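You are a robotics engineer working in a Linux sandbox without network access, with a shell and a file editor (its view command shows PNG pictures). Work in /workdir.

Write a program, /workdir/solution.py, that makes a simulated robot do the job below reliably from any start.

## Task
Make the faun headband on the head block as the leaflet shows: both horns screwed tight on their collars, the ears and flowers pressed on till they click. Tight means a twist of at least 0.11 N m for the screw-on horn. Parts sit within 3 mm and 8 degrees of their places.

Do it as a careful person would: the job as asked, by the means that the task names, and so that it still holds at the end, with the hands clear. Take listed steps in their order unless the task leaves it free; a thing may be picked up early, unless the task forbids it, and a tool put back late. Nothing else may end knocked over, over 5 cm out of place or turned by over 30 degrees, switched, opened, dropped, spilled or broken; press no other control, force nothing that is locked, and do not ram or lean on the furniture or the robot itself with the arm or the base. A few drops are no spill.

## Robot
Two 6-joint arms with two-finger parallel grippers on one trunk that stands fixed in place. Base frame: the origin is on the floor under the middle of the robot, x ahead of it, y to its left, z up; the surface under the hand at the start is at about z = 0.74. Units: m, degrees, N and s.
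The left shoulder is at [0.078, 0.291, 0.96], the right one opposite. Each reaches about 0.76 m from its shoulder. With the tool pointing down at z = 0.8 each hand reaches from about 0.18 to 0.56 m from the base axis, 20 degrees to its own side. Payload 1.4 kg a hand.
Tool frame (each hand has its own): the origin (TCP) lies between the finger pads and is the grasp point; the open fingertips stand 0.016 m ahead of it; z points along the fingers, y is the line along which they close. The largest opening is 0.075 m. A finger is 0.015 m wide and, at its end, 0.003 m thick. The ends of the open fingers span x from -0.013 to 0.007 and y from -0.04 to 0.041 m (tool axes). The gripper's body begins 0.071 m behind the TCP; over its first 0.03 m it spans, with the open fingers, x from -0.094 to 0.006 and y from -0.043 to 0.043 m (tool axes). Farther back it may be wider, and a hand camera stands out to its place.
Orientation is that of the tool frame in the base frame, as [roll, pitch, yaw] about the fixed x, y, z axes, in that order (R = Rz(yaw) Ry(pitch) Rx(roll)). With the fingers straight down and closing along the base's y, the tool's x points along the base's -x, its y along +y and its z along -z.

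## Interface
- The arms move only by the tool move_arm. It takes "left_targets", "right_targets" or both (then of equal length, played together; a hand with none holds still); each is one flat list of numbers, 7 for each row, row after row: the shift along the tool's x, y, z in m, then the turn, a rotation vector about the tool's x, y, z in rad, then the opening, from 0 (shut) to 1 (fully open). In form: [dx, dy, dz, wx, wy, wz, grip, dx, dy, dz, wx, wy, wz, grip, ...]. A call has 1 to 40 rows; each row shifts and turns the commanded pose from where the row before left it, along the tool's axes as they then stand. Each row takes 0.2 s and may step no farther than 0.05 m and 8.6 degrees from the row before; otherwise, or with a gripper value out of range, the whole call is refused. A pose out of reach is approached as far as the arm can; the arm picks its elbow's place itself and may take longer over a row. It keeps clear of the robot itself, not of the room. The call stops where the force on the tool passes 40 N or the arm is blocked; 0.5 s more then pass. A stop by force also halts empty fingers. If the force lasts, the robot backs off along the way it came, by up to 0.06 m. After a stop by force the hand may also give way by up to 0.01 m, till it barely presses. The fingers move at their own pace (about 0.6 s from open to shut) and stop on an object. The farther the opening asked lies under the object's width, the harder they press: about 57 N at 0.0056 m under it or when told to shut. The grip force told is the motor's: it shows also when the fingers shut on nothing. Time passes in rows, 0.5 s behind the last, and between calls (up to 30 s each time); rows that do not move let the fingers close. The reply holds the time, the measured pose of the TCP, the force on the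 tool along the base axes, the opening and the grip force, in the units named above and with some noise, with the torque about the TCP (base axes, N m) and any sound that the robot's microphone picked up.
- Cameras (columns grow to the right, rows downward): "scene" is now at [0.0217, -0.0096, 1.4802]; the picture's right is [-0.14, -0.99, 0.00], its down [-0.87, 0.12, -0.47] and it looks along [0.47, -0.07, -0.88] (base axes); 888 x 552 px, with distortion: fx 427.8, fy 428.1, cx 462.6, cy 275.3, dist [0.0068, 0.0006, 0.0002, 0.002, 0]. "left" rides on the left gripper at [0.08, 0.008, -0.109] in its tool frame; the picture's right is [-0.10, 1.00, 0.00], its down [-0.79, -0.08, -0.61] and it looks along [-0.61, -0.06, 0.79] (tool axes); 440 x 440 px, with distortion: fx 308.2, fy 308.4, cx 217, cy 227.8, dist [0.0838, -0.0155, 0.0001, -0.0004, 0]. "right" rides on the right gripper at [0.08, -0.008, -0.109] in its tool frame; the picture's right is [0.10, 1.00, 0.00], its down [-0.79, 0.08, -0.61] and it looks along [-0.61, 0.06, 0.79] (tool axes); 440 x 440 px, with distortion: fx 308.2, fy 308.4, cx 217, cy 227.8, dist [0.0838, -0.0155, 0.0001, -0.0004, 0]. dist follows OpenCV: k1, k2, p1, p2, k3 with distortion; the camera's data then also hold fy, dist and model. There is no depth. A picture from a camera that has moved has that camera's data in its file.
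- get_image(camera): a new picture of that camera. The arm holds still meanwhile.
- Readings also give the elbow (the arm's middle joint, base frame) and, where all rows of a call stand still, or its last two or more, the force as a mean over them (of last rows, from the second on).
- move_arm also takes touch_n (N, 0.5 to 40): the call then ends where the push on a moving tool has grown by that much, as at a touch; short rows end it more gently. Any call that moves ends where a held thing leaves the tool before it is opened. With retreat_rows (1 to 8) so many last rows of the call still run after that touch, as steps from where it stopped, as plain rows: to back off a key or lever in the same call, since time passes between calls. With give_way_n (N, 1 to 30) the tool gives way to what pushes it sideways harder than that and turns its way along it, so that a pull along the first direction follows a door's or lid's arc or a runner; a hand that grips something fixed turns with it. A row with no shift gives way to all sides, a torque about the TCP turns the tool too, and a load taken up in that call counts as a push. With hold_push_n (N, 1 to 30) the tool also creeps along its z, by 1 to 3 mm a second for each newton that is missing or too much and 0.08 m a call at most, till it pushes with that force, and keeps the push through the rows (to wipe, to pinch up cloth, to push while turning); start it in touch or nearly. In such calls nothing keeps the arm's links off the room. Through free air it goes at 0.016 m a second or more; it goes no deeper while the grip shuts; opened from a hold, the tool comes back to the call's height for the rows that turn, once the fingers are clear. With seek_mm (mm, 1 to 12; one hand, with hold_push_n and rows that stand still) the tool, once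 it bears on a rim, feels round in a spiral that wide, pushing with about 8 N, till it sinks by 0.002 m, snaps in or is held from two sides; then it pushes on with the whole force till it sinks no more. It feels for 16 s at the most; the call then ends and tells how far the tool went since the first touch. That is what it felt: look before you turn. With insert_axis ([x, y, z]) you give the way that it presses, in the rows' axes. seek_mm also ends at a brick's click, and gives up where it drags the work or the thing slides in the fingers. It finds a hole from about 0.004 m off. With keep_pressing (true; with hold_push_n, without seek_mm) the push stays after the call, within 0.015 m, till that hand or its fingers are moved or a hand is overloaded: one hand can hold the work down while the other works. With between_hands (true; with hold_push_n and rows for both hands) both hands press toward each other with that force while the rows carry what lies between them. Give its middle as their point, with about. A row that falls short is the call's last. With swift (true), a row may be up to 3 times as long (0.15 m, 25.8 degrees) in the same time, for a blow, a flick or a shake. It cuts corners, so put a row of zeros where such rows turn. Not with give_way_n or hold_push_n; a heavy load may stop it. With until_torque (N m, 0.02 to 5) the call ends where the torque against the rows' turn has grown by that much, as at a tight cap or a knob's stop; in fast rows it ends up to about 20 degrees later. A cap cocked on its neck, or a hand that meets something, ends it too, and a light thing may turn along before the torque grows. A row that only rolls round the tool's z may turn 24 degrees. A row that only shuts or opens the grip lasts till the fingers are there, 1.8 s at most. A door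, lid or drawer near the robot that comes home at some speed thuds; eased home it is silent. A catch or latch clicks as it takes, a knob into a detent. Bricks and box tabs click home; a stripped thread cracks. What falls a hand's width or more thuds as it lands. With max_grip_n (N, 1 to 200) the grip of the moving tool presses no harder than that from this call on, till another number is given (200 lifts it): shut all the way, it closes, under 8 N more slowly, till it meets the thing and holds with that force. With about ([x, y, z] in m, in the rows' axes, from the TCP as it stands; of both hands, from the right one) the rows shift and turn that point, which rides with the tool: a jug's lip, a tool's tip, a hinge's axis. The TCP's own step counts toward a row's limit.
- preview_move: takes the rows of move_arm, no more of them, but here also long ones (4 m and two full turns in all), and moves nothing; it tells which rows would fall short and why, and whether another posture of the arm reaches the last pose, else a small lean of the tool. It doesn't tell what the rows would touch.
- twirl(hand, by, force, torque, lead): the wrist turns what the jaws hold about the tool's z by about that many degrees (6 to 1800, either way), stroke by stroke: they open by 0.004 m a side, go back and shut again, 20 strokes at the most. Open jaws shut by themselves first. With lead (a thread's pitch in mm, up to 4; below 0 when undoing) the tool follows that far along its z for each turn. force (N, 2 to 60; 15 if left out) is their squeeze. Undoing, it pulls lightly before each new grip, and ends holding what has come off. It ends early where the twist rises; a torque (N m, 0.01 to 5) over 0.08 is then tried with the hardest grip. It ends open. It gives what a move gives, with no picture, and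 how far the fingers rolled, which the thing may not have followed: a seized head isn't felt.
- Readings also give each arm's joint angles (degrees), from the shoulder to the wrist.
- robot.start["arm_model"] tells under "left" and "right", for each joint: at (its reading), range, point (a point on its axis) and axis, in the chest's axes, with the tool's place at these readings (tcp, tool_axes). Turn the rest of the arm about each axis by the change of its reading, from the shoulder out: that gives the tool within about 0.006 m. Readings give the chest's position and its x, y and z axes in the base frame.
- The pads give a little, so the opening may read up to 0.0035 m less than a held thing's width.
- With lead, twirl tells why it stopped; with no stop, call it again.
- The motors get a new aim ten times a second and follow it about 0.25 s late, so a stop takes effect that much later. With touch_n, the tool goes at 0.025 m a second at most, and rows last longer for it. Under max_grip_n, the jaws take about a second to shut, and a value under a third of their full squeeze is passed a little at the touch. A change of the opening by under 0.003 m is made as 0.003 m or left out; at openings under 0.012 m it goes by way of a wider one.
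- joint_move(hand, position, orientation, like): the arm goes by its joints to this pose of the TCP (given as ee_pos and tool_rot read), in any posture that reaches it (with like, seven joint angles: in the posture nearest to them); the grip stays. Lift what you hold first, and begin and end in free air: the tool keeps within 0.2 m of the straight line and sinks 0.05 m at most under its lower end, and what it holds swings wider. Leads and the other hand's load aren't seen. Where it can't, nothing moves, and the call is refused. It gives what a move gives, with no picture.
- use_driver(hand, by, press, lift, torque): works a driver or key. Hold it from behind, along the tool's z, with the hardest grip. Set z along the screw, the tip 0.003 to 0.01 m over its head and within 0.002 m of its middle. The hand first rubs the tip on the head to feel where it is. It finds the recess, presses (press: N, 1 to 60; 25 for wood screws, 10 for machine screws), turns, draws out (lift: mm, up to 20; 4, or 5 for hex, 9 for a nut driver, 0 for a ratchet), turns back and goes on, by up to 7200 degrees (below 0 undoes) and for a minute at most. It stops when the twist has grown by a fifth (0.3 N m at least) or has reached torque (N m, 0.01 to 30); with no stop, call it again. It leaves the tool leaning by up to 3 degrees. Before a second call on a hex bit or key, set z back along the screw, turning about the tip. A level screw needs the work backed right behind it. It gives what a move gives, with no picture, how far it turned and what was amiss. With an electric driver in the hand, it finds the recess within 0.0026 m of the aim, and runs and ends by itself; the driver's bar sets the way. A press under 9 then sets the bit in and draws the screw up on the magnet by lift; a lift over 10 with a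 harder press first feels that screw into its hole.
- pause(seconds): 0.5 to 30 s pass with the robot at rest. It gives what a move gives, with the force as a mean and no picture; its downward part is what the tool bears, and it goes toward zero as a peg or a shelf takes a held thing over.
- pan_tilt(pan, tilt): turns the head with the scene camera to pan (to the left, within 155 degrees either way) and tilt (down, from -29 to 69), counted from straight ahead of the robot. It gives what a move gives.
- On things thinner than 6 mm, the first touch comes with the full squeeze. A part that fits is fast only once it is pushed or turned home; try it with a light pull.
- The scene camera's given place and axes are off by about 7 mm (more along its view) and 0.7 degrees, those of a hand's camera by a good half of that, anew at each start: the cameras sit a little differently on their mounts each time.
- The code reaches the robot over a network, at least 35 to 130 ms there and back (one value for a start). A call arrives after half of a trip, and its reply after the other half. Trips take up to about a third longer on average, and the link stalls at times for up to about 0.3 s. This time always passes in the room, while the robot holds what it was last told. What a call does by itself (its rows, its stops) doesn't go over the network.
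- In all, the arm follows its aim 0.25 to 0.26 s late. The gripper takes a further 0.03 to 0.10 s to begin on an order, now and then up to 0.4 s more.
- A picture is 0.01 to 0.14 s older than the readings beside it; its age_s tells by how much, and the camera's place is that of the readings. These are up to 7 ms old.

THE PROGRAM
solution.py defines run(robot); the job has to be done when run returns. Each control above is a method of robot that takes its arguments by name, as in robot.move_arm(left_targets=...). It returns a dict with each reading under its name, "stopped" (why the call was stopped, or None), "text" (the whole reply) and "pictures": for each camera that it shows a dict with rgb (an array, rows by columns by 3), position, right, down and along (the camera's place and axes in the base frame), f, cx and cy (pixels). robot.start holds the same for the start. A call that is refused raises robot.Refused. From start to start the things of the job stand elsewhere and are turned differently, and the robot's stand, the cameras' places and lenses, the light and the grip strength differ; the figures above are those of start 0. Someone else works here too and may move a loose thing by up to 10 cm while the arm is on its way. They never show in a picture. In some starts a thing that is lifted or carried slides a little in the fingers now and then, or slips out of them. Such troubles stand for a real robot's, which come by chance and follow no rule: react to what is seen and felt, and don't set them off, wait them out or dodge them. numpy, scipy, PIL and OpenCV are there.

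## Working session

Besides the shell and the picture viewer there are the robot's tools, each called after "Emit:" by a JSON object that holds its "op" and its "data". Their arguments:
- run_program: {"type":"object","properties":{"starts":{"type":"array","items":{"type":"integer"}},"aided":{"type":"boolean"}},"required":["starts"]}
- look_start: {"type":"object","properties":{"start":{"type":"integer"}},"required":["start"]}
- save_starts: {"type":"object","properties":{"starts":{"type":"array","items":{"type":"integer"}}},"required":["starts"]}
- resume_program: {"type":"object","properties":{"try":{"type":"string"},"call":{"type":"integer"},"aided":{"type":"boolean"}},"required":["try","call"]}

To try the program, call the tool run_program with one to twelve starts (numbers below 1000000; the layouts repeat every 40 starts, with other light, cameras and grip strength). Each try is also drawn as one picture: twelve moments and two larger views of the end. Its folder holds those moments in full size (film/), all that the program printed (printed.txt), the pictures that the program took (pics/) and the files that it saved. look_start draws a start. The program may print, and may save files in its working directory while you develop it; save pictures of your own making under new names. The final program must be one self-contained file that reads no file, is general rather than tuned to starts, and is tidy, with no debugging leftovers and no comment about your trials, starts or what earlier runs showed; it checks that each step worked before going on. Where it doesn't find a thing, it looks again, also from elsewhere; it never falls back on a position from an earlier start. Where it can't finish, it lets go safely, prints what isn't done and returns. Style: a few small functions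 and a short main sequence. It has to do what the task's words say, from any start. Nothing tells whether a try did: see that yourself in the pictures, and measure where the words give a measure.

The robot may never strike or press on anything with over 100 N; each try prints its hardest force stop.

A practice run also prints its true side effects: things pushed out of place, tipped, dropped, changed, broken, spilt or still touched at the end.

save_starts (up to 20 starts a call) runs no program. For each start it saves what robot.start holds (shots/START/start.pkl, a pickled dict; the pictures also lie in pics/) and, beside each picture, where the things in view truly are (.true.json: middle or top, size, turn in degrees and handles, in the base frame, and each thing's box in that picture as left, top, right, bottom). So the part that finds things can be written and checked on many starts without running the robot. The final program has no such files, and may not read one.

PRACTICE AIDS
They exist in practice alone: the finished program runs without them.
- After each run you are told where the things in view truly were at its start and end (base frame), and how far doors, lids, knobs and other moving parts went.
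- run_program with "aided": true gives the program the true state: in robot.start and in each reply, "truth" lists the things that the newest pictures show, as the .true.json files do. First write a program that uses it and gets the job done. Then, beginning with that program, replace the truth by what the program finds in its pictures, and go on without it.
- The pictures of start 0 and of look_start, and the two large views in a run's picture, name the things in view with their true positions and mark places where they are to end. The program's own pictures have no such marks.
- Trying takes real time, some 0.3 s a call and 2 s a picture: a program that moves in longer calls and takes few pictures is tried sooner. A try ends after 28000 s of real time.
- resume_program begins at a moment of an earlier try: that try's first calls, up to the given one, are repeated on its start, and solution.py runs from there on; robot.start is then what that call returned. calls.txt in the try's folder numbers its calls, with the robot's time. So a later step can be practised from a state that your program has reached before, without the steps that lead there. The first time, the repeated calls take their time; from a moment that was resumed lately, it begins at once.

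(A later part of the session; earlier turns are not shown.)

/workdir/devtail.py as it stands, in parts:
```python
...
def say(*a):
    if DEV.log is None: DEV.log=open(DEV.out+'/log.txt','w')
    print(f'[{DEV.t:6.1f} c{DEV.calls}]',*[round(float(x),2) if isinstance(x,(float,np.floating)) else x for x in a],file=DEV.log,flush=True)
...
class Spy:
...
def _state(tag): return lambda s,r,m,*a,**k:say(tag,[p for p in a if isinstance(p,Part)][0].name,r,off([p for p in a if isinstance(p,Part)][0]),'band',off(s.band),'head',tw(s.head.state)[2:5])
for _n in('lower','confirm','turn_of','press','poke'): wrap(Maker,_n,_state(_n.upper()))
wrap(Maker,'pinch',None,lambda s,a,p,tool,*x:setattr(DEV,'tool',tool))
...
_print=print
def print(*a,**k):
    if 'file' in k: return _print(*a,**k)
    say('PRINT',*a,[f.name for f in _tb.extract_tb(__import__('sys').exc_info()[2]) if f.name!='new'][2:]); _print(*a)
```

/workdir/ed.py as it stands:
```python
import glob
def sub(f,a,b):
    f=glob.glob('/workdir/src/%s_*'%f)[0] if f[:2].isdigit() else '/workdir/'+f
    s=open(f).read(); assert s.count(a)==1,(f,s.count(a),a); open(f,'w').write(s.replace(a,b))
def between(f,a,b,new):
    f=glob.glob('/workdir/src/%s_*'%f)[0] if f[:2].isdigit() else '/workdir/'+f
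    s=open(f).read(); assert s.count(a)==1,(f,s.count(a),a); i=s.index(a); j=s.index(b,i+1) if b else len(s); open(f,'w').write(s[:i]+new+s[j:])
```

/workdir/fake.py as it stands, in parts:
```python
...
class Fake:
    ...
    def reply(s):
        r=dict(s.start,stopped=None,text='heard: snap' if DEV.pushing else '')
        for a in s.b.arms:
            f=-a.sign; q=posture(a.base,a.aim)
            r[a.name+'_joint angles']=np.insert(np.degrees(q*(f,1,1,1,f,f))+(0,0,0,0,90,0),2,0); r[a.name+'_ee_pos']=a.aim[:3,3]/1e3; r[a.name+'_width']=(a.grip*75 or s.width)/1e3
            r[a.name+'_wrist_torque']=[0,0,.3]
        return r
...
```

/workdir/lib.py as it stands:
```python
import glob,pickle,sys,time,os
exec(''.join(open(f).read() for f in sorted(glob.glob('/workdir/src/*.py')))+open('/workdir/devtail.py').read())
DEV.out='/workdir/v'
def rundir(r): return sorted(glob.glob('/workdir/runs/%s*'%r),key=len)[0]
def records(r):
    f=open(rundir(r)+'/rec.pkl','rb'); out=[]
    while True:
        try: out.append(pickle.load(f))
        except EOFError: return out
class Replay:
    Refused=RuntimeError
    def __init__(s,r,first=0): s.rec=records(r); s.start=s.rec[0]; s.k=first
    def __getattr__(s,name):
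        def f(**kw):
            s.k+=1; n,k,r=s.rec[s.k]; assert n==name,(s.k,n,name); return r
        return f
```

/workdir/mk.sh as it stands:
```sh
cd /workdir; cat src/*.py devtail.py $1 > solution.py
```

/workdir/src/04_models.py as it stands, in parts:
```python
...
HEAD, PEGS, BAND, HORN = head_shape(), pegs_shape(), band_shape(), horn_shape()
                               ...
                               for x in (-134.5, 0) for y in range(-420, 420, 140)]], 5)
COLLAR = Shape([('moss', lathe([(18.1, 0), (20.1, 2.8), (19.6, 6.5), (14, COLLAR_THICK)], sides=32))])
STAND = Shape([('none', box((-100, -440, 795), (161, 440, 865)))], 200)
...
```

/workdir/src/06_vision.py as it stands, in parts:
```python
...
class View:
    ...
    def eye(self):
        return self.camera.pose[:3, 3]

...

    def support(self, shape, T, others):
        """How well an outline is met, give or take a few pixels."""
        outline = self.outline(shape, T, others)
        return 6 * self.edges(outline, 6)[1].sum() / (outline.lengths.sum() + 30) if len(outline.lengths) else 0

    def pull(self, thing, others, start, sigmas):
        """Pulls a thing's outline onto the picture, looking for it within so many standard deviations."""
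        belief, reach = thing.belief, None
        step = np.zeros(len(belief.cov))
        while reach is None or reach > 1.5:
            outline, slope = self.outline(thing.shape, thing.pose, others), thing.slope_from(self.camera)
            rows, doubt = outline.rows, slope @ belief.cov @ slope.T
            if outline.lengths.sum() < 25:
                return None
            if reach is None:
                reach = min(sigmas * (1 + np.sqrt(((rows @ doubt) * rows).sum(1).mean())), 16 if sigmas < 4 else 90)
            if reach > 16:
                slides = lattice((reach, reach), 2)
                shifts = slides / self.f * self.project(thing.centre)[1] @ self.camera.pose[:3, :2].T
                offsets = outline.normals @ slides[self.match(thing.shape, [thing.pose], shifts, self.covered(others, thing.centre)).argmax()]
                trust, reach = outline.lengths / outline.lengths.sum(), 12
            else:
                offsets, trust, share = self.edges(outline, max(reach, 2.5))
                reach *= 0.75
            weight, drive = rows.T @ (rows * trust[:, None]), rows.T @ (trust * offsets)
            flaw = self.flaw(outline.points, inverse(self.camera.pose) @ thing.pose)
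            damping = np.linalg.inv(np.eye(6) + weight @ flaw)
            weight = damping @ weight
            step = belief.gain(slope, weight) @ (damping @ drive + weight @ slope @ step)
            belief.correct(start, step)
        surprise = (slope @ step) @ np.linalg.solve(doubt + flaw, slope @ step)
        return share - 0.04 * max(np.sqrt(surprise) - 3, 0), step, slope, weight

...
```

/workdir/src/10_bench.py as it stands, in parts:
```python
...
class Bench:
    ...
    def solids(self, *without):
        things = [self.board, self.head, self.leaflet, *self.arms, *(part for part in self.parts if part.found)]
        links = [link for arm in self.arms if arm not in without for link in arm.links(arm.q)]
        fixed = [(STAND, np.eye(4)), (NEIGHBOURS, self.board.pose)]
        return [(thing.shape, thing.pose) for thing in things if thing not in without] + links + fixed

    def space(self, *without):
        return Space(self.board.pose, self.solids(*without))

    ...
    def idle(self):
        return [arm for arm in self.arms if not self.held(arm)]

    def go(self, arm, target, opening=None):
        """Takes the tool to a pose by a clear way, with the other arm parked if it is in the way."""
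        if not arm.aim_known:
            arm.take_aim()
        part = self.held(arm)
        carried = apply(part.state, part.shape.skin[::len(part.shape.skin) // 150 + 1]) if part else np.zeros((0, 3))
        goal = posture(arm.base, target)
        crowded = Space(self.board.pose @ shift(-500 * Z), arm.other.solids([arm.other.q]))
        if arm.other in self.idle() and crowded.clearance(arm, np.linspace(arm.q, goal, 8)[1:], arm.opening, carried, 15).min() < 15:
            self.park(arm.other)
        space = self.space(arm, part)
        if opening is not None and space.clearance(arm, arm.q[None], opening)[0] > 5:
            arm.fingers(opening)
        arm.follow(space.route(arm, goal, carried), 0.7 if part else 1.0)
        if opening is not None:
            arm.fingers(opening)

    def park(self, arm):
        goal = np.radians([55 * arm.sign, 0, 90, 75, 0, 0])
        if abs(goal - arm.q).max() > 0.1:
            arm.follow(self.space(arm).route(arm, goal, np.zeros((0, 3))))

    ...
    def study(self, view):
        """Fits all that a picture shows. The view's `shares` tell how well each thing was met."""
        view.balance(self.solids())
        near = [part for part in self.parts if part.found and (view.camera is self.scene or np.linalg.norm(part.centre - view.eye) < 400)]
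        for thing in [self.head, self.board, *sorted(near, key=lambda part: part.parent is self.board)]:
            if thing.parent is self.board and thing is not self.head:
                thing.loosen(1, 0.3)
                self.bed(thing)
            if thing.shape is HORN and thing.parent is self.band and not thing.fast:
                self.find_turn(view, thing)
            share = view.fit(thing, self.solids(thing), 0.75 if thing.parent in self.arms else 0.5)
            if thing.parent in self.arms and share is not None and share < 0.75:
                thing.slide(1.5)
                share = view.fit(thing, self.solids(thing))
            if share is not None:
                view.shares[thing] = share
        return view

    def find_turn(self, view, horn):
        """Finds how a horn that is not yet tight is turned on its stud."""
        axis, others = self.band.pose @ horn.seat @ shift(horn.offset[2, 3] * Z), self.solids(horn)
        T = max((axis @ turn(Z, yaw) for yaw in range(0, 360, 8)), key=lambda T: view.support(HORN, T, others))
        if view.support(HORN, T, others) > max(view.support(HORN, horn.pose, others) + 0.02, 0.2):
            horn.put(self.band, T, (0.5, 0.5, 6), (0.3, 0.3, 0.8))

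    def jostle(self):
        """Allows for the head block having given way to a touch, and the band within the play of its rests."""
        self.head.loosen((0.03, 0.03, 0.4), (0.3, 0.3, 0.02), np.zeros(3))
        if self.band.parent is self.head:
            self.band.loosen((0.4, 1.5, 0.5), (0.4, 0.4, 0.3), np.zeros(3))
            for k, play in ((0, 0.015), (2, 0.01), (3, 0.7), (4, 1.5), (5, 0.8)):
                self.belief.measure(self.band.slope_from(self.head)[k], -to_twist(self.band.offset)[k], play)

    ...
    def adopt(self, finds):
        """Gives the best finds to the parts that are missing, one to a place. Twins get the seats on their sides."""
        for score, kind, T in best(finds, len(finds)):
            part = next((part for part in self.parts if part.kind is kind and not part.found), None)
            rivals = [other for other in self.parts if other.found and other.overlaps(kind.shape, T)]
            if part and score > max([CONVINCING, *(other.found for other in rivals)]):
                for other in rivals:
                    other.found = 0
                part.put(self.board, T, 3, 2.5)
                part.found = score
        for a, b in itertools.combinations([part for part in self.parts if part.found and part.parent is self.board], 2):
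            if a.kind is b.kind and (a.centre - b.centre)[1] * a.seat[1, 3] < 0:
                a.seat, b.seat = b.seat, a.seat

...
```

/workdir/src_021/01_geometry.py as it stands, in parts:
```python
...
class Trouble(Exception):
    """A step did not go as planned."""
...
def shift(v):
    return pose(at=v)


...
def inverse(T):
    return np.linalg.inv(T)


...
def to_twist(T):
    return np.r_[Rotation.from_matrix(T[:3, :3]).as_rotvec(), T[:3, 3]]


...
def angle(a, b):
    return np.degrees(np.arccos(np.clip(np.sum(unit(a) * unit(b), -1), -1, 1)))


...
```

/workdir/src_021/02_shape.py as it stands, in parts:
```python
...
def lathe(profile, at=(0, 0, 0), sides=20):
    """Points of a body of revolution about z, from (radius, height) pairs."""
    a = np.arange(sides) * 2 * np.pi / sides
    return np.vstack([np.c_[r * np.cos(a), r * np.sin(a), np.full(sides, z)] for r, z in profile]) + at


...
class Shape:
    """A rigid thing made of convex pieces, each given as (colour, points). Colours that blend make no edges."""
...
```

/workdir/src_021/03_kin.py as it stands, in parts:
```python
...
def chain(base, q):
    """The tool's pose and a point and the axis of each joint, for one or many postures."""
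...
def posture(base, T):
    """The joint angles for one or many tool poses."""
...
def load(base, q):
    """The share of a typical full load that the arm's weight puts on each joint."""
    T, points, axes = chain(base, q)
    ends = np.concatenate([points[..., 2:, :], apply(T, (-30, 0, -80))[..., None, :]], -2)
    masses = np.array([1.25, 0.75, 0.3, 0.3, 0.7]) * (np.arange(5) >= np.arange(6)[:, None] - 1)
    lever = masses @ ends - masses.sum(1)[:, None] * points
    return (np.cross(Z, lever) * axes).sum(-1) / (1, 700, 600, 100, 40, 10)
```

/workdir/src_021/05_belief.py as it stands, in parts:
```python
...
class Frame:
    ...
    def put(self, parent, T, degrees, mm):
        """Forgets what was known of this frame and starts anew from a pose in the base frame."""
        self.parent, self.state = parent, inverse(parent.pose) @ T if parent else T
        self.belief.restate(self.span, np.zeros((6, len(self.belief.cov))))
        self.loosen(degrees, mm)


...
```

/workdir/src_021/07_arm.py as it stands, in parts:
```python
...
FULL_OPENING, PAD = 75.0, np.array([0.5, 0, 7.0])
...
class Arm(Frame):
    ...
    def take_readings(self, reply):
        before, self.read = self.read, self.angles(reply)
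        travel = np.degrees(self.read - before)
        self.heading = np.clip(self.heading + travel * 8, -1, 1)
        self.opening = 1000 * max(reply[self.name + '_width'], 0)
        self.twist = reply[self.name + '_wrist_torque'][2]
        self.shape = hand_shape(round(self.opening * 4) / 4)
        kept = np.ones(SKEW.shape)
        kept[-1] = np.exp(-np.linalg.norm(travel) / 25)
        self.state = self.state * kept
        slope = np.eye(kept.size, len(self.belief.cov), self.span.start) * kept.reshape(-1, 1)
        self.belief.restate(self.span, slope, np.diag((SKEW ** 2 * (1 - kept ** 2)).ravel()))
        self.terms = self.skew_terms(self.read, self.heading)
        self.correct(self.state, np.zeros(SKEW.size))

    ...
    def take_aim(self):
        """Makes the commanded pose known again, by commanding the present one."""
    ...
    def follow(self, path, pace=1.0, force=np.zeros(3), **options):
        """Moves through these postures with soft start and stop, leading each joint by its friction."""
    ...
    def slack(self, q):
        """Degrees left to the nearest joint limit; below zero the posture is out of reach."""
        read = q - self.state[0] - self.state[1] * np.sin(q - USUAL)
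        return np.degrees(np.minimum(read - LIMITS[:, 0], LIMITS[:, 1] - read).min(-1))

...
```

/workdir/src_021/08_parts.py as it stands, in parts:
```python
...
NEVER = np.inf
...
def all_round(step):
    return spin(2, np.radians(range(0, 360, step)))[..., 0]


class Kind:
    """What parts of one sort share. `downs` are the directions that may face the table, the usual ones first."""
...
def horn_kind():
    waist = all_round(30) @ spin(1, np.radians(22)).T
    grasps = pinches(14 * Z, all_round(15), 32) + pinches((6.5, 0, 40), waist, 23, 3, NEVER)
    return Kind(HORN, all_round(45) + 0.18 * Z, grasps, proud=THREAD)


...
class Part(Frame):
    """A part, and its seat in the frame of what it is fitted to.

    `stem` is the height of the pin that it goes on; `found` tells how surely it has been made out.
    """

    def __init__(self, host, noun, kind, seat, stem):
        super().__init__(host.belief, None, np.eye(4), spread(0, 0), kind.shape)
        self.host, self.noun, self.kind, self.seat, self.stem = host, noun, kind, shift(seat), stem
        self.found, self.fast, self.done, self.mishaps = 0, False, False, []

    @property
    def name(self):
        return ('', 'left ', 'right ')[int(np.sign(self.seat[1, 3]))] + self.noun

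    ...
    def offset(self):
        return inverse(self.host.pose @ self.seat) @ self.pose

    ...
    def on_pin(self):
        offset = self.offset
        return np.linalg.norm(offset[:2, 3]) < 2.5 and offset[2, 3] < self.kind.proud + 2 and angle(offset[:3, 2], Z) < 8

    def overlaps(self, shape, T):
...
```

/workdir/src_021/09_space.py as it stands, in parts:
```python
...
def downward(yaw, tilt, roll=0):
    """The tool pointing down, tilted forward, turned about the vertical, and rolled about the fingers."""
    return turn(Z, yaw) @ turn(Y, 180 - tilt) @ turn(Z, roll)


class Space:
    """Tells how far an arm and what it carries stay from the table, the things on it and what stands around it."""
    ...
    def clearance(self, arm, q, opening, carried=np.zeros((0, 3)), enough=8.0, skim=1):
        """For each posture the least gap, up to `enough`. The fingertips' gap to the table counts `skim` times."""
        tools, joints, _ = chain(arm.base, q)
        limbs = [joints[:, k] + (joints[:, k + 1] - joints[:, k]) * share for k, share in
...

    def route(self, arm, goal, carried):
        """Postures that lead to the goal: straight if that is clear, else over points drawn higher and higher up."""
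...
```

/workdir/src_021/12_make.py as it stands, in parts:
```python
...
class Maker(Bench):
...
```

```bash
cd /workdir && ls runs | tail -20; cat lg.sh; for s in 0 1 13 14; do echo == $s; grep -E "twist|TURN_OF|TEXT.*torque|PRINT" runs/021_start$s/log.txt | cut -c1-150 | awk '/twist/{tw=$4" "$5} /TURN_OF/{print $1,$2,tw,$4,$5,$6,$7,$8,$9,$10,$11,$12,$13; tw=""} /TEXT|PRINT/{print}' | head -48; done
```

```text
019_start6
019_start7
019_start8
019_start9
020_start12
020_start13
020_start14
020_start15
020_start16
020_start17
020_start18
020_start19
020_start20
020_start21
020_start22
020_start23
021_start0
021_start1
021_start13
021_start14
# lg.sh run fromcall tocall [pattern to drop]
d=$(ls -d /workdir/runs/$1* | head -1); awk -v a=$2 -v b=$3 '{if(match($0,/ c[0-9]+\]/)) c=substr($0,RSTART+2,RLENGTH-3)+0; if(c>=a&&c<=b) print}' $d/log.txt | grep -vE "${4:-settle}" | tr -s ' ' | cut -c1-${W:-200}
== 0
[ 511.3 twist 0.05 TURN_OF right horn 143.33 [ -0.1 -0.2 126.7 -0.3 0.3
[ 530.7 twist 0.07 TURN_OF right horn 68.49 [ 0.5 -0.8 58.2 -0.8 1.
[ 548.6 c253] PRINT right horn: it is not on its stud ['screw', 'turn_of']
[ 577.8 c267] PRINT right horn: it is not on its stud ['screw', 'turn_of']
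[ 607.7 twist 0.02 TURN_OF right horn 6.89 [ 0.6 -0.5 55.3 -0.5 0.9
[ 628.9 c289] PRINT right horn: it is not on its stud ['screw', 'turn_of']
[ 658.5 c303] PRINT right horn: it is not on its stud ['screw', 'turn_of']
[ 686.8 twist -0.02 TURN_OF right horn -4.57 [ 0.1 0.1 54.9 -0.4 0.1
[ 704.9 c322] PRINT right horn: it is not on its stud ['screw', 'turn_of']
[ 735.6 c337] PRINT right horn: it is not on its stud ['screw', 'turn_of']
[ 767.3 twist 0.03 TURN_OF right horn -3.66 [ 0.4 -0.1 66.7 -0.2 0.3
[ 788.4 twist 0.0 TURN_OF right horn -2.32 [-0.1 -0.2 69. -0.4 0. 3.7]
[ 806.3 c366] PRINT right horn: it is not on its stud ['screw', 'turn_of']
[ 837.5 twist 0.07 TURN_OF right horn 1.46 [ 0.8 0.3 67.5 -0.7 0.3
[ 858.4 twist -0.01 TURN_OF right horn -0.43 [-0.5 -0.4 68. -0. 0.3 2.9]
[ 878.8 c397] PRINT right horn: it is not on its stud ['screw', 'turn_of']
[ 909.0 twist 0.05 TURN_OF right horn 2.44 [ 0.9 0.1 65.5 -0.5 0.3
[ 927.5 twist 0.0 TURN_OF right horn 19.85 [ 0.7 -0.7 45.7 -0.4 0.9
[ 948.2 twist -0.11 TURN_OF right horn 34.45 [-0.6 -0.8 11.2 -0.2 1.3 2.1]
[ 969.3 twist 0.01 TURN_OF right horn 4.97 [-0.1 -0.2 6.3 -0.3 0.8 1.8]
[ 993.2 twist 0.12 TURN_OF right horn 0.52 [-0.1 -0.1 5.7 -0.2 0.3 1.5]
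[1016.0 c445] 0.07 [0.0, right horn -0.17 [-0.3 -0.1 5.9 -0.4 0.3 1.2] band
[1036.2 c452] 0.12 [2.6, right horn 0.06 [-0.4 -0. 5.8 -0.1 0.2 0.8] band
[1055.9 c459] 0.05 [2.8, right horn -0.54 [-0.6 -0.2 6.4 0. 0.1 0.7] band
[1075.3 c465] 0.02 [3.3, right horn 0.45 [-0.7 -0.3 5.9 0. 0.3 0.6] band
[1094.3 c471] 0.03 [1.8, right horn 0.15 [-0.7 -0.2 5.8 0.1 0.2 0.5] band
[1119.2 c479] -0.12 [0.3, right horn 0.64 [-0.6 -0.4 5.1 -0.2 0.3 0.4] band
[1141.8 c487] -0.04 [2.1, right horn 0.62 [-0.4 -0.1 4.5 -0.3 0.1 0.3] band
[1160.2 c493] 0.02 [4.5, right horn -0.83 [-0.6 -0.3 5.4 -0.2 0.1 0.2] band
[1181.9 c501] 0.03 [3.1, right horn 3.73 [-0.7 -0.1 1.6 -0.2 0.4 0.1] band
[1204.0 c509] 0.09 [2.3, right horn 1.77 [-0.6 -0. -0.1 -0.1 0.2 -0.1] band
[1229.0 c517] 0.06 [3.0, right horn -0.96 [-0.8 0.2 0.8 0. -0.1 -0.4] band
[1254.4 c525] -0.01 [1.0, right horn -0.45 [-0.7 0.2 1.3 -0. -0.2 -0.6] band
[1276.2 c533] -0.07 [1.4, right horn -0.12 [-0.9 0.1 1.4 0.2 -0.2 -0.6] band
[1285.1 c538]   TEXT move_arm stopped in row 3 (right hand): the torque grew by the amount asked; the commanded pose is now the measured one ['stopped
[1288.4 c542]  right horn -1.34 [-0.8 -0. 2.7 0.2 -0.1 -0.8] band
[1310.1 c550] 0.08 [1.8, right horn -0.9 [-0.8 -0.2 3.6 -0.1 -0.1 -0.7] band
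[1332.0 c558] 0.03 [1.8, right horn -0.73 [-0.8 -0.2 4.4 -0.1 -0.2 -0.6] band
[1354.5 c566] -0.09 [1.5, right horn 2.02 [-0.9 -0.1 2.3 -0.1 -0. -0.5] band
[1377.8 c574] 0.13 [2.4, right horn 2.25 [-0.8 -0.3 0.1 -0.1 0.3 -0.5] band
[1402.2 c582] 0.09 [0.1, right horn 0.01 [-0.7 -0.1 0.1 -0.2 -0. -0.6] band
[1425.2 c590] 0.08 [2.7, right horn -0.08 [-0.8 0.2 0.2 0.1 -0.2 -0.6] band
[1425.2 c590] PRINT right horn: the right arm cannot reach that far ['screw', 'line']
[1427.2 c591] PRINT Not finished: the right horn could not be fitted. Still to fit: right horn, left horn, left ear, right ear, left pink rose, right 
== 1
[ 623.5 twist 0.07 TURN_OF right horn 125.62 [ 0.1 -0.5 142.3 -0.1 0.7
[ 642.9 twist 0.05 TURN_OF right horn 99.43 [ 0.5 -0.6 42.9 -0.7 1.2
[ 665.9 twist 0.02 TURN_OF right horn 136.74 [ -0.1 -0.4 -93.9 -0.1 0.4
[ 681.3 twist 0.06 TURN_OF right horn 123.41 [ -0.6 -0.1 142.7 0. 0.4
[ 701.5 twist 0.05 TURN_OF right horn 95.45 [ 0.6 -0.2 47.3 -0.4 0.7
[ 723.2 c314] PRINT right horn: it is not on its stud ['screw', 'turn_of']
[ 750.3 c327] PRINT right horn: it is not on its stud ['screw', 'turn_of']
[ 779.4 c342] PRINT right horn: it is not on its stud ['screw', 'turn_of']
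[ 811.1 twist 0.01 TURN_OF right horn 31.61 [ 0.7 -0.6 105.7 -0.6 0.4
[ 828.5 c363] PRINT right horn: it is not on its stud ['screw', 'turn_of']
[ 857.1 twist 0.08 TURN_OF right horn 51.56 [ 0.9 0.2 51.5 -0.8 1.
[ 874.6 c383] PRINT right horn: it is not on its stud ['screw', 'turn_of']
[ 903.0 c397] PRINT right horn: it is not on its stud ['screw', 'turn_of']
[ 931.6 twist 0.05 TURN_OF right horn -6.08 [ 0.1 -0.1 57.6 -0.1 0.2
[ 952.4 c418] PRINT right horn: it is not on its stud ['screw', 'turn_of']
[ 982.1 c433] PRINT right horn: it is not on its stud ['screw', 'turn_of']
[1012.3 c448] 0.03 [1.1, right horn 2.79 [ 0.6 -0.1 63.4 -0.4 0.7 2.1]
[1033.6 c455] 0.07 [0.4, right horn 11.35 [ 0.1 -0.4 52. -0.3 0.8 2.
[1056.9 c463] 0.07 [1.6, right horn 5.86 [ 0.3 -0.8 46.2 -0.4 1. 1.9]
[1077.6 c471] 0.05 [1.6, right horn 4.67 [ 0.3 -0.9 41.5 -0.7 1. 1.8]
[1100.1 c478] 0.03 [2.4, right horn 2.72 [-0.1 -0.8 38.8 -0.3 0.8 1.7] band
[1122.1 c485] 0.14 [2.4, right horn 3.41 [-0.1 -0.4 35.4 -0.4 0.5 1.7] band
[1145.6 c493] 0.07 [1.6, right horn 2.98 [-0.2 -0.7 32.4 -0.4 0.7 1.6] band
[1167.4 c500] 0.06 [0.9, right horn 7.59 [-0.4 -1.2 24.8 -0.4 1.3 1.6] band
[1188.8 c508] 0.15 [3.0, right horn 6.52 [-0.2 -0.7 18.3 -0.3 1. 1.7] band
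[1212.6 c516] 0.04 [2.5, right horn 11.22 [-0.2 -0.6 7.1 -0.6 1.4 1.6] band
[1235.8 c524] 0.02 [2.2, right horn 5.51 [-0.2 -0.2 1.5 -0.3 0.4 1.3] band
[1260.5 c532] 0.11 [1.6, right horn 1.59 [-0.3 0.1 -0. -0.3 0.2 1. ]
[1283.4 c540] 0.11 [0.9, right horn 2.68 [-0.3 0.1 -2.7 -0.2 0.3 0.7] band
[1305.8 c548] 0.02 [0.5, right horn 1.47 [-0.2 0.3 -4.2 -0.1 0.1 0.4] band
[1328.3 c556] 0.07 [2.7, right horn -0.98 [-0.4 0.2 -3.2 -0. -0.1 0.3] band
[1351.3 c564] 0.02 [1.2, right horn 2.24 [-0.1 0.3 -5.5 -0.3 0.1 0.1] band
[1373.9 c572] 0.05 [1.0, right horn 2.7 [ 0.1 0.5 -8.2 -0.2 -0.3 -0.1]
[1399.3 c580] 0.04 [1.8, right horn 0.08 [ 0.1 0.5 -8.2 -0.2 -0.5 -0.4]
[1421.9 c588] 0.04 [1.7, right horn -0.46 [ 0. 0.4 -7.8 -0.2 -0.6 -0.6]
[1446.6 c596] 0.08 [2.9, right horn -0.11 [-0.1 0.5 -7.7 -0.1 -0.6 -0.9] band
[1469.0 c604] 0.06 [2.0, right horn 0.89 [ 0. 0.2 -8.6 -0.4 -0.3 -1.1]
[1493.2 c612] 0.03 [2.3, right horn -1.8 [-0.2 -0.2 -6.8 -0.4 -0.1 -1.2] band
[1516.9 c620] 0.08 [0.8, right horn 0.9 [-0.1 0.1 -7.7 -0.2 -0.4 -1.3] band
[1541.1 c628] 0.12 [2.1, right horn 1.7 [ 0.1 0.3 -9.4 -0.4 -0.4 -1.3]
[1565.1 c636] 0.09 [2.1, right horn -1.59 [ 0. -0.1 -7.8 -0.2 -0.1 -1.3]
[1587.2 c644] 0.06 [2.2, right horn -0.88 [-0.1 -0.1 -6.9 -0.2 -0.1 -1.3] band
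[1616.6 c659] 0.12 [2.4, right horn 3.65 [-0.1 0. -8.8 -0.1 -0.5 -1.7] band
[1637.9 c667] 0.1 [1.8, right horn -0.32 [-0.3 0.2 -8.5 -0.1 -0.6 -1.7] band
[1661.0 c675] 0.11 [1.7, right horn -0.71 [-0.3 -0. -7.7 -0. -0.5 -1.8] band
[1684.2 c683] 0.1 [0.7, right horn 0.8 [-0.2 -0.2 -8.5 -0. -0.3 -1.8] band
[1706.4 c691] 0.08 [2.4, right horn 0.78 [-0. 0. -9.3 -0.2 -0.4 -1.8] band
[1729.7 c699] 0.04 [1.6, right horn 0.21 [-0.2 0. -9.5 -0.3 -0.4 -1.9] band
== 13
[ 441.0 c224] PRINT left collar: it does not go onto its pin ['carry', 'set_on', 'lower']
[ 779.8 twist -0.01 TURN_OF right horn 138.38 [ 0.5 -0. 176.2 -0.3 0.4
[ 798.4 twist 0.04 TURN_OF right horn 119.56 [ 0.6 -0.2 56.6 -0.7 0.8
[ 819.9 c363] PRINT right horn: it is not on its stud ['screw', 'turn_of']
[ 852.0 c378] PRINT right horn: it is not on its stud ['screw', 'turn_of']
[ 885.5 twist 0.07 TURN_OF right horn 2.0 [ 0.3 -0.1 54.6 -0.3 0.4
[ 907.6 c400] PRINT right horn: it is not on its stud ['screw', 'turn_of']
[ 938.3 c414] PRINT right horn: it is not on its stud ['screw', 'turn_of']
[ 969.6 twist 0.01 TURN_OF right horn -4.35 [ 0.3 -0. 59. -0.2 0.1
[ 991.4 c436] PRINT right horn: it is not on its stud ['screw', 'turn_of']
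[1022.3 c451] PRINT right horn: it is not on its stud ['screw', 'turn_of']
[1049.5 c463] 0.01 [1.7, right horn 7.08 [ 0.7 -0. 51.9 -0.5 0.7 4.6]
[1071.7 c470] PRINT right horn: it is not on its stud ['screw', 'turn_of']
[1101.3 c483] PRINT right horn: it is not on its stud ['screw', 'turn_of']
[1130.0 c495] 0.05 [-0.4, right horn -3.09 [ 0.4 0.3 55. -0.5 0.1 4.1]
[1152.2 c503] PRINT right horn: it is not on its stud ['screw', 'turn_of']
[1156.4 c505] PRINT Not finished: the right horn could not be fitted. Still to fit: right horn, left horn, left ear, right ear, left pink rose, right 
== 14
[ 323.6 c144] PRINT left collar: the fingers missed it ['grab', 'pinch']
[ 599.3 twist 0.0 TURN_OF right horn 124.33 [ -0. -0.6 143.5 -0.4 0.6
[ 618.6 twist 0.04 TURN_OF right horn 92.99 [ 0.9 -0.5 50.5 -1. 0.9
[ 635.5 c271] PRINT right horn: it is not on its stud ['screw', 'turn_of']
[ 662.1 c284] PRINT right horn: it is not on its stud ['screw', 'turn_of']
[ 689.7 twist 0.09 TURN_OF right horn 9.35 [ 0.2 -1. 41.2 -0.8 1.5
[ 710.3 c305] PRINT right horn: it is not on its stud ['screw', 'turn_of']
[ 739.8 c320] PRINT right horn: it is not on its stud ['screw', 'turn_of']
[ 767.9 twist 0.05 TURN_OF right horn 6.35 [-0.4 -1.3 34.8 -0.6 1.5 4.8]
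[ 788.1 c342] PRINT right horn: it is not on its stud ['screw', 'turn_of']
[ 818.6 c357] PRINT right horn: it is not on its stud ['screw', 'turn_of']
[ 849.8 twist 0.05 TURN_OF right horn 9.33 [-0.3 -0.9 20.5 -0.8 1.4 4.5]
[ 872.1 c380] PRINT right horn: it is not on its stud ['screw', 'turn_of']
[ 903.3 c395] PRINT right horn: it is not on its stud ['screw', 'turn_of']
[ 933.8 twist 0.05 TURN_OF right horn 58.24 [ -0.1 -0.5 -37.7 -0.4 0.7
[ 955.4 twist 0.08 TURN_OF right horn 141.85 [ -0.4 -0.6 -179.6 -0.2 0.5
[ 976.2 twist 0.03 TURN_OF right horn 117.8 [ 0.5 -0.2 62.6 -1. 1.
[ 997.1 twist 0.06 TURN_OF right horn 10.85 [ 1. -0.8 51.8 -1.2 1.1
[1020.0 c442] 0.06 [1.8, right horn 1.25 [-0.1 -0.4 50.5 -0.2 0.4 2.6] band
[1041.3 c450] 0.06 [0.6, right horn 2.17 [-0. -0.6 48.4 -0.4 0.5 2.4] band
[1062.5 c458] 0.07 [-0.1, right horn 1.4 [-0.3 -0.7 47. -0.2 0.5 2.3] band
[1083.2 c465] 0.03 [1.5, right horn -1.23 [-0.5 -0.6 48.2 0. 0.3 2.2] band
[1104.3 c473] 0.07 [0.2, right horn 1.19 [-0.1 -0.8 47. -0.4 0.6 2. ]
[1125.5 c481] 0.06 [1.4, right horn 0.85 [-0.2 -0.7 46.1 -0.4 0.5 2. ]
[1147.4 c489] 0.06 [-0.3, right horn 1.28 [-0.3 -0.7 44.9 -0.5 0.5 1.9] band
[1168.0 c497] 0.13 [2.0, right horn 3.82 [-0.1 -0.7 41. -0.6 0.7 1.8] band
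[1189.3 c505] 0.07 [1.6, right horn -0.74 [-0.5 -0.5 41.8 -0.2 0.2 1.7] band
[1211.6 c513] 0.04 [1.7, right horn 0.51 [-0.4 -0.3 41.3 -0.1 0.2 1.7] band
[1232.7 c521] 0.01 [1.7, right horn 1.23 [-0.2 -0.5 40. -0.4 0.4 1.6] band
[1254.4 c529] 0.03 [-0.2, right horn 1.16 [-0.1 -0.4 38.9 -0.6 0.3 1.6] band
[1275.7 c537] 0.11 [1.8, right horn 28.72 [-0.8 -0.9 10.2 -0.7 1.5 1.6] band
[1297.3 c545] 0.02 [-0.5, right horn 9.41 [-0.8 -0.4 0.7 -0.4 0.9 1.5] band
[1318.3 c553] 0.08 [0.9, right horn 5.84 [-0.4 -0.1 -5.1 -0.5 0.7 1.1] band
[1339.1 c561] 0.1 [1.6, right horn 4.38 [ 0.1 0.3 -9.5 -0.5 -0.3 0.6]
[1360.7 c569] 0.05 [0.2, right horn -0.2 [ 0.1 0. -9.3 -0.5 -0.1 0.2]
[1381.7 c577] 0.05 [1.7, right horn -0.35 [-0.1 -0.1 -8.9 -0.3 0.2 -0.1] band
[1402.0 c585] 0.05 [1.5, right horn 0.74 [-0.1 -0.2 -9.7 -0.3 -0.1 -0.3] band
[1422.5 c593] -0.02 [1.1, right horn 0.11 [-0. -0.1 -9.8 -0.4 -0.1 -0.6] band
[1442.4 c601] 0.09 [1.4, right horn 0.56 [ 0.1 0. -10.3 -0.3 -0.2 -0.8]
[1463.2 c609] 0.06 [0.4, right horn -0.31 [ -0.2 -0.1 -10. -0.2 -0.2 -1.
[1489.2 c621] 0.03 [0.2, right horn 2.36 [ -0.1 -0.2 -10.6 -0.3 -0.2 -1.6]
[1509.3 c629] 0.08 [1.7, right horn 1.69 [ -0. -0. -12.3 -0.3 -0.5 -1.7]
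[1529.8 c637] -0.01 [1.2, right horn -0.41 [ -0. -0.3 -11.9 -0.6 0. -1.7]
[1550.2 c645] 0.04 [2.1, right horn 0.02 [ -0.2 -0.1 -11.9 -0.2 -0.3 -1.7]
[1570.5 c653] 0.06 [1.4, right horn -0.68 [ -0.1 -0.2 -11.2 -0.4 -0.1 -1.7]
[1590.8 c661] 0.08 [1.0, right horn 1.14 [ -0. 0.1 -12.4 -0.4 -0.7 -1.8]
[1612.2 c669] 0.11 [1.0, right horn -0.0 [ 0. -0.1 -12.4 -0.4 -0. -1.8]
[1632.7 c677] 0.07 [1.9, right horn -1.67 [ -0.1 -0.1 -10.7 -0.3 -0.2 -1.7]
```

```bash
cd /workdir && ls runs/021_start1 | grep -v -E "^o[0-9]|^ck" ; ls runs/ | head -30; cat runs/021_start1/printed.txt | tail -5 | cut -c1-300; cat cov.py; cat t6.py; cat om.py
```

```text
calls.txt
film.png
log.txt
printed.txt
solution.py
tones.pkl
002_start1
004_start5
005_start18
006_start22
006_start31
006_start36
007_start22
007_start31
008_start0
009_start0
009_start1
010_start0
011_start0
012_start0
013_start0
014_start0
015_start0
016_start0
017_start0
017_start1
018_start0
018_start1
018_start22
018_start8
019_start0
019_start1
019_start10
019_start11
019_start2
019_start3
left horn: it is not on its stud
left horn: it is not on its stud
left horn: it is not on its stud
left horn: it is not on its stud
Not finished: the left horn could not be fitted. Still to fit: left horn, left ear, right ear, right pink rose, left pink rose, left daisy, right daisy, sunflower, red rose
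from lib import *
L=pickle.load(open('layouts.pkl','rb')); b=Maker(Replay('008'))
def layout(s,k):
    d=L[s]; b.board.state=d['board']; b.leaflet.state=d['leaflet']
    for a in b.arms: a.read=np.radians([55*a.sign,0,90,75,0,0]); a.correct(0*a.state,np.zeros(42))
    for i,(p,(f,T,seat)) in enumerate(zip(b.parts,d['parts'])):
        p.seat=seat; p.found,p.parent,p.state=(1,p.host,seat) if i<k else (f,b.board,T)
    return b.parts[k]
if __name__=='__main__':
  for s in range(int(sys.argv[1]),int(sys.argv[2])):
    out=[]
    for k in range(13):
        p=layout(s,k)
        if not p.found: continue
        P=Planner(b,p); c=P.costs(p.pose).min(); tag=f'{k}:{p.noun} {(p.centre-b.board.pose[:3,3])[:2].round()} t{angle(p.pose[:3,2],Z):.0f}'
        if c==NEVER: out.append('NOGRASP '+tag); continue
        if len(sys.argv)>3:
            try: legs=P.plan()
            except Trouble: out.append('NOPLAN '+tag); continue
            out.append(''.join(l.where[0] for l in legs))
        if c>8: out.append(f'tight{c:.0f} '+tag)
    print(s,b.board.pose[:2,3].round(),*out,flush=True)
DEV.tag=None
def _keep(s,v,m,*a):
    _pk.dump(dict(old=0,pic=DEV.pic,cam=v.camera.name,pose=v.camera.pose,tint=v.camera.tint,board=s.board.pose,head=s.head.pose,arms=[(a.q,a.opening) for a in s.arms],truth=DEV.truth,tag=DEV.tag),open('views.pkl','ab'))
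wrap(Bench,'picture',lambda s,r,m,*a:setattr(DEV,'pic',r)); wrap(Bench,'study',_keep); wrap(Bench,'find_board',_keep)
def run(robot):
    b=Maker(Spy(robot))
    try:
        b.survey(); save(b,'survey')
        for p in b.parts:
            for k in range(4):
                try:
                    if not p.found: DEV.tag='search'; b.search(p)
                    DEV.tag=(tname(p),p.centre); b.inspect(p); break
                except Trouble as e:
                    say('TROUBLE',p.name,e); b.recover()
                    if 'nowhere' in str(e): break
        for a in b.arms: b.park(a)
        save(b,'all')
    except Exception: say(_tb.format_exc()); _print(_tb.format_exc()[-100:])
    robot.pan_tilt(pan=150,tilt=-20)
import sys,cv2,glob,os
from mont import mont
d=sorted(glob.glob('/workdir/runs/%s*'%sys.argv[1]),key=len)[0]; cols=int(sys.argv[2]); n=int(sys.argv[3]); ims=[]
for a in sys.argv[4:]:
    lo,hi=a.split('-') if '-' in a else (a,a)
    for k in range(int(lo),int(hi)+1):
        for f in glob.glob(f'{d}/o{k:03d}*.jpg')[:1]:
            i=cv2.imread(f)
            if os.environ.get('CROP') and i.shape[0]==880: x0,y0,x1,y1=map(int,os.environ['CROP'].split(',')); i=i[y0:y1,x0:x1]
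            i=cv2.resize(i,(n,n*i.shape[0]//i.shape[1]),interpolation=cv2.INTER_AREA); cv2.putText(i,str(k),(4,14),0,0.5,(0,255,255),1); ims.append(i)
mont(ims,cols)
```

```bash
cd /workdir && df -h . | tail -1 && du -sh runs && cat > e1.py <<'EOF'
from ed import *
# --- vision: no yaw search
between('06','    def support(self','    def pull(','')
sub('10',"""            if thing.shape is HORN and thing.parent is self.band and not thing.fast:
                self.find_turn(view, thing)
""","")
between('10','    def find_turn(','    def jostle(','')
sub('04',"COLLAR = Shape(","""SPINNING_HORN = Shape([('root', lathe([(17.1, 0), (16.3, 10.6), (15, 21)])), ('none', lathe([(16, 21), (21, 53), (27, 74)]))])
COLLAR = Shape(""")
# --- arm
sub('07',"        self.twist = reply[self.name + '_wrist_torque'][2]\n","")
# --- parts
sub('08',"waist, 23, 3, NEVER","waist, 25, 3, NEVER")
sub('08',"Kind(HORN, all_round(45) + 0.18 * Z, grasps","Kind(HORN, [-Z, *(all_round(45) + 0.18 * Z)], grasps")
sub('08',"""    `stem` is the height of the pin that it goes on; `found` tells how surely it has been made out.
    \"\"\"

    def __init__(self, host, noun, kind, seat, stem):""","""    `stem` is the height of the pin that it goes on, `found` tells how surely it has been made out,
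    and `down` is the side that it was found lying on.
    \"\"\"

    def __init__(self, host, noun, kind, seat, stem):""")
sub('08',"self.found, self.fast, self.done, self.mishaps = 0, False, False, []","self.found, self.down, self.done, self.mishaps = 0, -Z, False, []")
sub('08',"""        offset = self.offset
        return np.linalg.norm(offset[:2, 3]) < 2.5 and offset[2, 3] < self.kind.proud + 2 and angle(offset[:3, 2], Z) < 8
""","""        axis, at = self.offset[:3, 2:].T
        return np.linalg.norm(at[:2]) < 2.5 and at[2] < (self.stem + self.kind.proud) / 2 and angle(axis, Z) < 8
""")
# --- bench
sub('10',"""                part.put(self.board, T, 3, 2.5)
                part.found = score
""","""                part.found, part.shape, part.down = score, kind.shape, -T[2, :3]
                part.put(self.board, T, 3, 2.5)
""")
sub('10',"""        crowded = Space(self.board.pose @ shift(-500 * Z), arm.other.solids([arm.other.q]))
        if arm.other in self.idle() and crowded.clearance(arm, np.linspace(arm.q, goal, 8)[1:], arm.opening, carried, 15).min() < 15:
            self.park(arm.other)
""","""        if arm.other in self.idle() and self.crowds(arm, np.linspace(arm.q, goal, 8)[1:], arm.other.solids([arm.other.q]), 45).any():
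            self.park(arm.other)
""")
sub('10',"""        arm.follow(space.route(arm, goal, carried), 0.7 if part else 1.0)
""","""        arm.follow(space.route(arm, goal, carried), 0.7 if part else 1.0)
        if np.linalg.norm((arm.pose - target)[:3, 3]) > 25:
            raise Trouble(f'the {arm.name} arm fell short')
""")
sub('10',"""    def park(self, arm):""","""    def crowds(self, arm, q, solids, room):
        \"\"\"In which postures an arm leaves these solids less than so much room.\"\"\"
        return Space(shift(-500 * Z), solids).clearance(arm, q, FULL_OPENING, enough=room) < room

    def park(self, arm):""")
EOF
python e1.py; grep -n "def gap" -A18 src/09_space.py | head -3
```

```text
/dev/vda        252G  3.7G   78G   5% /
2.0G	runs
38:    def gap(self, centres, radii, enough, skim):
39-        x, y, z = np.moveaxis(apply(self.to_board, centres), -1, 0)
40-        off_board = np.maximum(abs(x) - BOARD_HALF[0], abs(y) - BOARD_HALF[1])
```

```bash
cd /workdir && for s in 0 1 13 14; do echo == $s; grep -E "TEXT" runs/021_start$s/log.txt | grep -v -E "heard|torque grew" | cut -c1-420 | head -8; done
```

```text
== 0
== 1
== 13
[ 182.9 c67]   TEXT move_arm None ['right hand out of reach, approached as far as the arm can: row 27 (row 27: the arm would meet the other arm; short by 0.014 m and 3.0 degrees)']
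[ 237.3 c107]   TEXT move_arm None ['left hand out of reach, approached as far as the arm can: row 15 (row 15: the arm would meet the other arm; short by 0.014 m and 1.0 degrees)']
[ 241.2 c112]   TEXT move_arm None ['left hand out of reach, approached as far as the arm can: row 1 (row 1: the arm would meet the other arm; short by 0.016 m and 1.0 degrees)']
== 14
[ 106.8 c38]   TEXT move_arm None ["right hand out of reach, approached as far as the arm can: row 11 (row 11: the arm would meet the robot's body; short by 0.024 m and 4.0 degrees)"]
[ 308.0 c129]   TEXT move_arm None ["left hand out of reach, approached as far as the arm can: row 3 (row 3: the arm would meet the robot's body; short by 0.007 m and 1.0 degrees)"]
[ 309.9 c132]   TEXT move_arm None ["left hand out of reach, approached as far as the arm can: row 1 (row 1: the arm would meet the robot's body; short by 0.018 m and 2.0 degrees)"]
[ 311.7 c134]   TEXT move_arm None ["left hand out of reach, approached as far as the arm can: row 1 (row 1: the arm would meet the robot's body; short by 0.021 m and 2.0 degrees)"]
[ 313.3 c136]   TEXT move_arm None ["left hand out of reach, approached as far as the arm can: row 1 (row 1: the arm would meet the robot's body; short by 0.024 m and 2.0 degrees)"]
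[ 314.9 c138]   TEXT move_arm None ["left hand out of reach, approached as far as the arm can: row 1 (row 1: the arm would meet the robot's body; short by 0.027 m and 3.0 degrees)"]
[ 316.5 c140]   TEXT move_arm None ["left hand out of reach, approached as far as the arm can: row 1 (row 1: the arm would meet the robot's body; short by 0.028 m and 3.0 degrees)"]
[2323.5 c920]   TEXT move_arm stopped in row 7 (left hand): the held thing left the tool; the commanded pose is now the measured one ['stopped in row 7 (left hand): the held thing left the tool; the commanded pose is now the measured one']
```

```bash
cd /workdir && cat > t7.py <<'EOF'
def run(robot):
    b=Maker(Spy(robot)); dice=np.random.default_rng(1); out=[]
    for arm in b.arms:
        arm.take_aim(); arm.follow([np.r_[arm.q[0], np.radians([0, 90, 75]), arm.q[4:]]]); b.park(arm)
    space=Space(shift((430,0,749)),[(STAND,np.eye(4)),(HEAD,shift((2000,0,0)))])
    def probe(arm,goal,tag):
        q0=posture(arm.base,arm.aim); qs=np.linspace(q0,goal,13)[1:]; last=arm.aim; rows=[]
        for T in chain(arm.base,qs)[0]:
            st=to_twist(inverse(last)@T); last=T; rows+=[*st[3:]/1000,*st[:3],1.0]
        try: text=robot.preview_move(**{arm.name+'_targets':[float(x) for x in rows]})['text']
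        except robot.Refused as e: text='REFUSED '+str(e)
        out.append((tag,arm.name,qs,arm.other.read.copy(),text))
    def target(arm,low,high,ok):
        while True:
            T=shift(dice.uniform(low,high))@downward(dice.uniform(-150,150),dice.uniform(-20,90),dice.uniform(-120,120)); q=posture(arm.base,T)
            if arm.slack(q)>4 and ok(q): return q
    for k in range(500):
        arm=b.arms[k%2]
        probe(arm,target(arm,(170,-400,755),(420,400,950),lambda q:-3<space.clearance(arm,q[None],40,enough=80,skim=1000)[0]<70 and Space(shift((430,0,0)),[(STAND,np.eye(4)),(HEAD,shift((2000,0,0)))]).clearance(arm,q[None],40,enough=80)[0]<70),'body')
    L,R=b.arms
    for T in (shift((400,-30,1010))@downward(-40,30),shift((420,20,1030))@downward(-70,75),shift((380,60,1020))@downward(0,10,40)):
        q=posture(L.base,T)
        if L.slack(q)<3: say('skip'); continue
        L.follow([q]); other=Space(shift(-500*Z),L.solids([L.q]))
        for k in range(130):
            probe(R,target(R,(250,-300,850),(600,250,1200),lambda q:0<other.clearance(R,q[None],75,enough=100)[0]<80),'arm')
    b.park(L)
    _pk.dump(out,open('probe.pkl','wb'))
    for o in out[:4]: _print(o[-1])
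EOF
sed -i "s/'confirm','turn_of','press'/'confirm','press'/; s/^wrap(Arm,'follow'.*$//" devtail.py; sh mk.sh t7.py; python -c "import solution"
```

```text
(no output)
```

Emit:
{"op": "run_program", "data": {"starts": [0], "aided": true}}

```text
start 0: the program ran to its end; ended at 88 s after 769 calls; force stops 0; side effects: none; picture: runs/022_start0/film.png
truly, at the start (base frame, m): vine headband middle [0.535, 0.23, 0.815], turned -90.0 degrees; moss collar middle [0.467, -0.432, 0.754], turned -49.0 degrees; moss collar middle [0.584, -0.186, 0.754], turned -167.0 degrees; screw-on horn middle [0.615, 0.139, 0.762], turned 90.0 degrees; left faun ear middle [0.346, 0.256, 0.753], turned 151.0 degrees; screw-on horn middle [0.447, -0.282, 0.761], turned 36.0 degrees; right faun ear middle [0.531, -0.239, 0.754], turned 13.0 degrees; red rose middle [0.461, -0.344, 0.761], turned -28.0 degrees; white daisy middle [0.413, 0.412, 0.752], turned -103.0 degrees; white daisy middle [0.331, 0.13, 0.752], turned -147.0 degrees; pink rose middle [0.453, 0.158, 0.761], turned 65.0 degrees; pink rose middle [0.377, -0.192, 0.761], turned -17.0 degrees; yellow sunflower middle [0.459, 0.292, 0.761], turned -85.0 degrees; head block middle [0.48, -0.025, 0.824], turned -90.0 degrees; dial thermometer middle [0.588, -0.555, 0.801], turned -90.0 degrees; headband board middle [0.48, -0.025, 0.754], turned -90.0 degrees
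truly, at the end (base frame, m): vine headband middle [0.535, 0.23, 0.815], turned -90.0 degrees; moss collar middle [0.467, -0.432, 0.754], turned -49.0 degrees; moss collar middle [0.584, -0.186, 0.754], turned -167.0 degrees; screw-on horn middle [0.615, 0.139, 0.762], turned 90.0 degrees; left faun ear middle [0.346, 0.256, 0.753], turned 151.0 degrees; screw-on horn middle [0.447, -0.282, 0.761], turned 36.0 degrees; right faun ear middle [0.531, -0.239, 0.754], turned 13.0 degrees; red rose middle [0.461, -0.344, 0.761], turned -28.0 degrees; white daisy middle [0.413, 0.412, 0.752], turned -103.0 degrees; white daisy middle [0.331, 0.13, 0.752], turned -147.0 degrees; pink rose middle [0.453, 0.158, 0.761], turned 65.0 degrees; pink rose middle [0.377, -0.192, 0.761], turned -17.0 degrees; yellow sunflower middle [0.459, 0.292, 0.761], turned -85.0 degrees; dial thermometer middle [0.588, -0.555, 0.801], turned -90.0 degrees; filling funnel middle [0.588, -0.65, 0.808], turned -90.0 degrees
every row is in reach
every row is in reach
every row is in reach
every row is in reach
```

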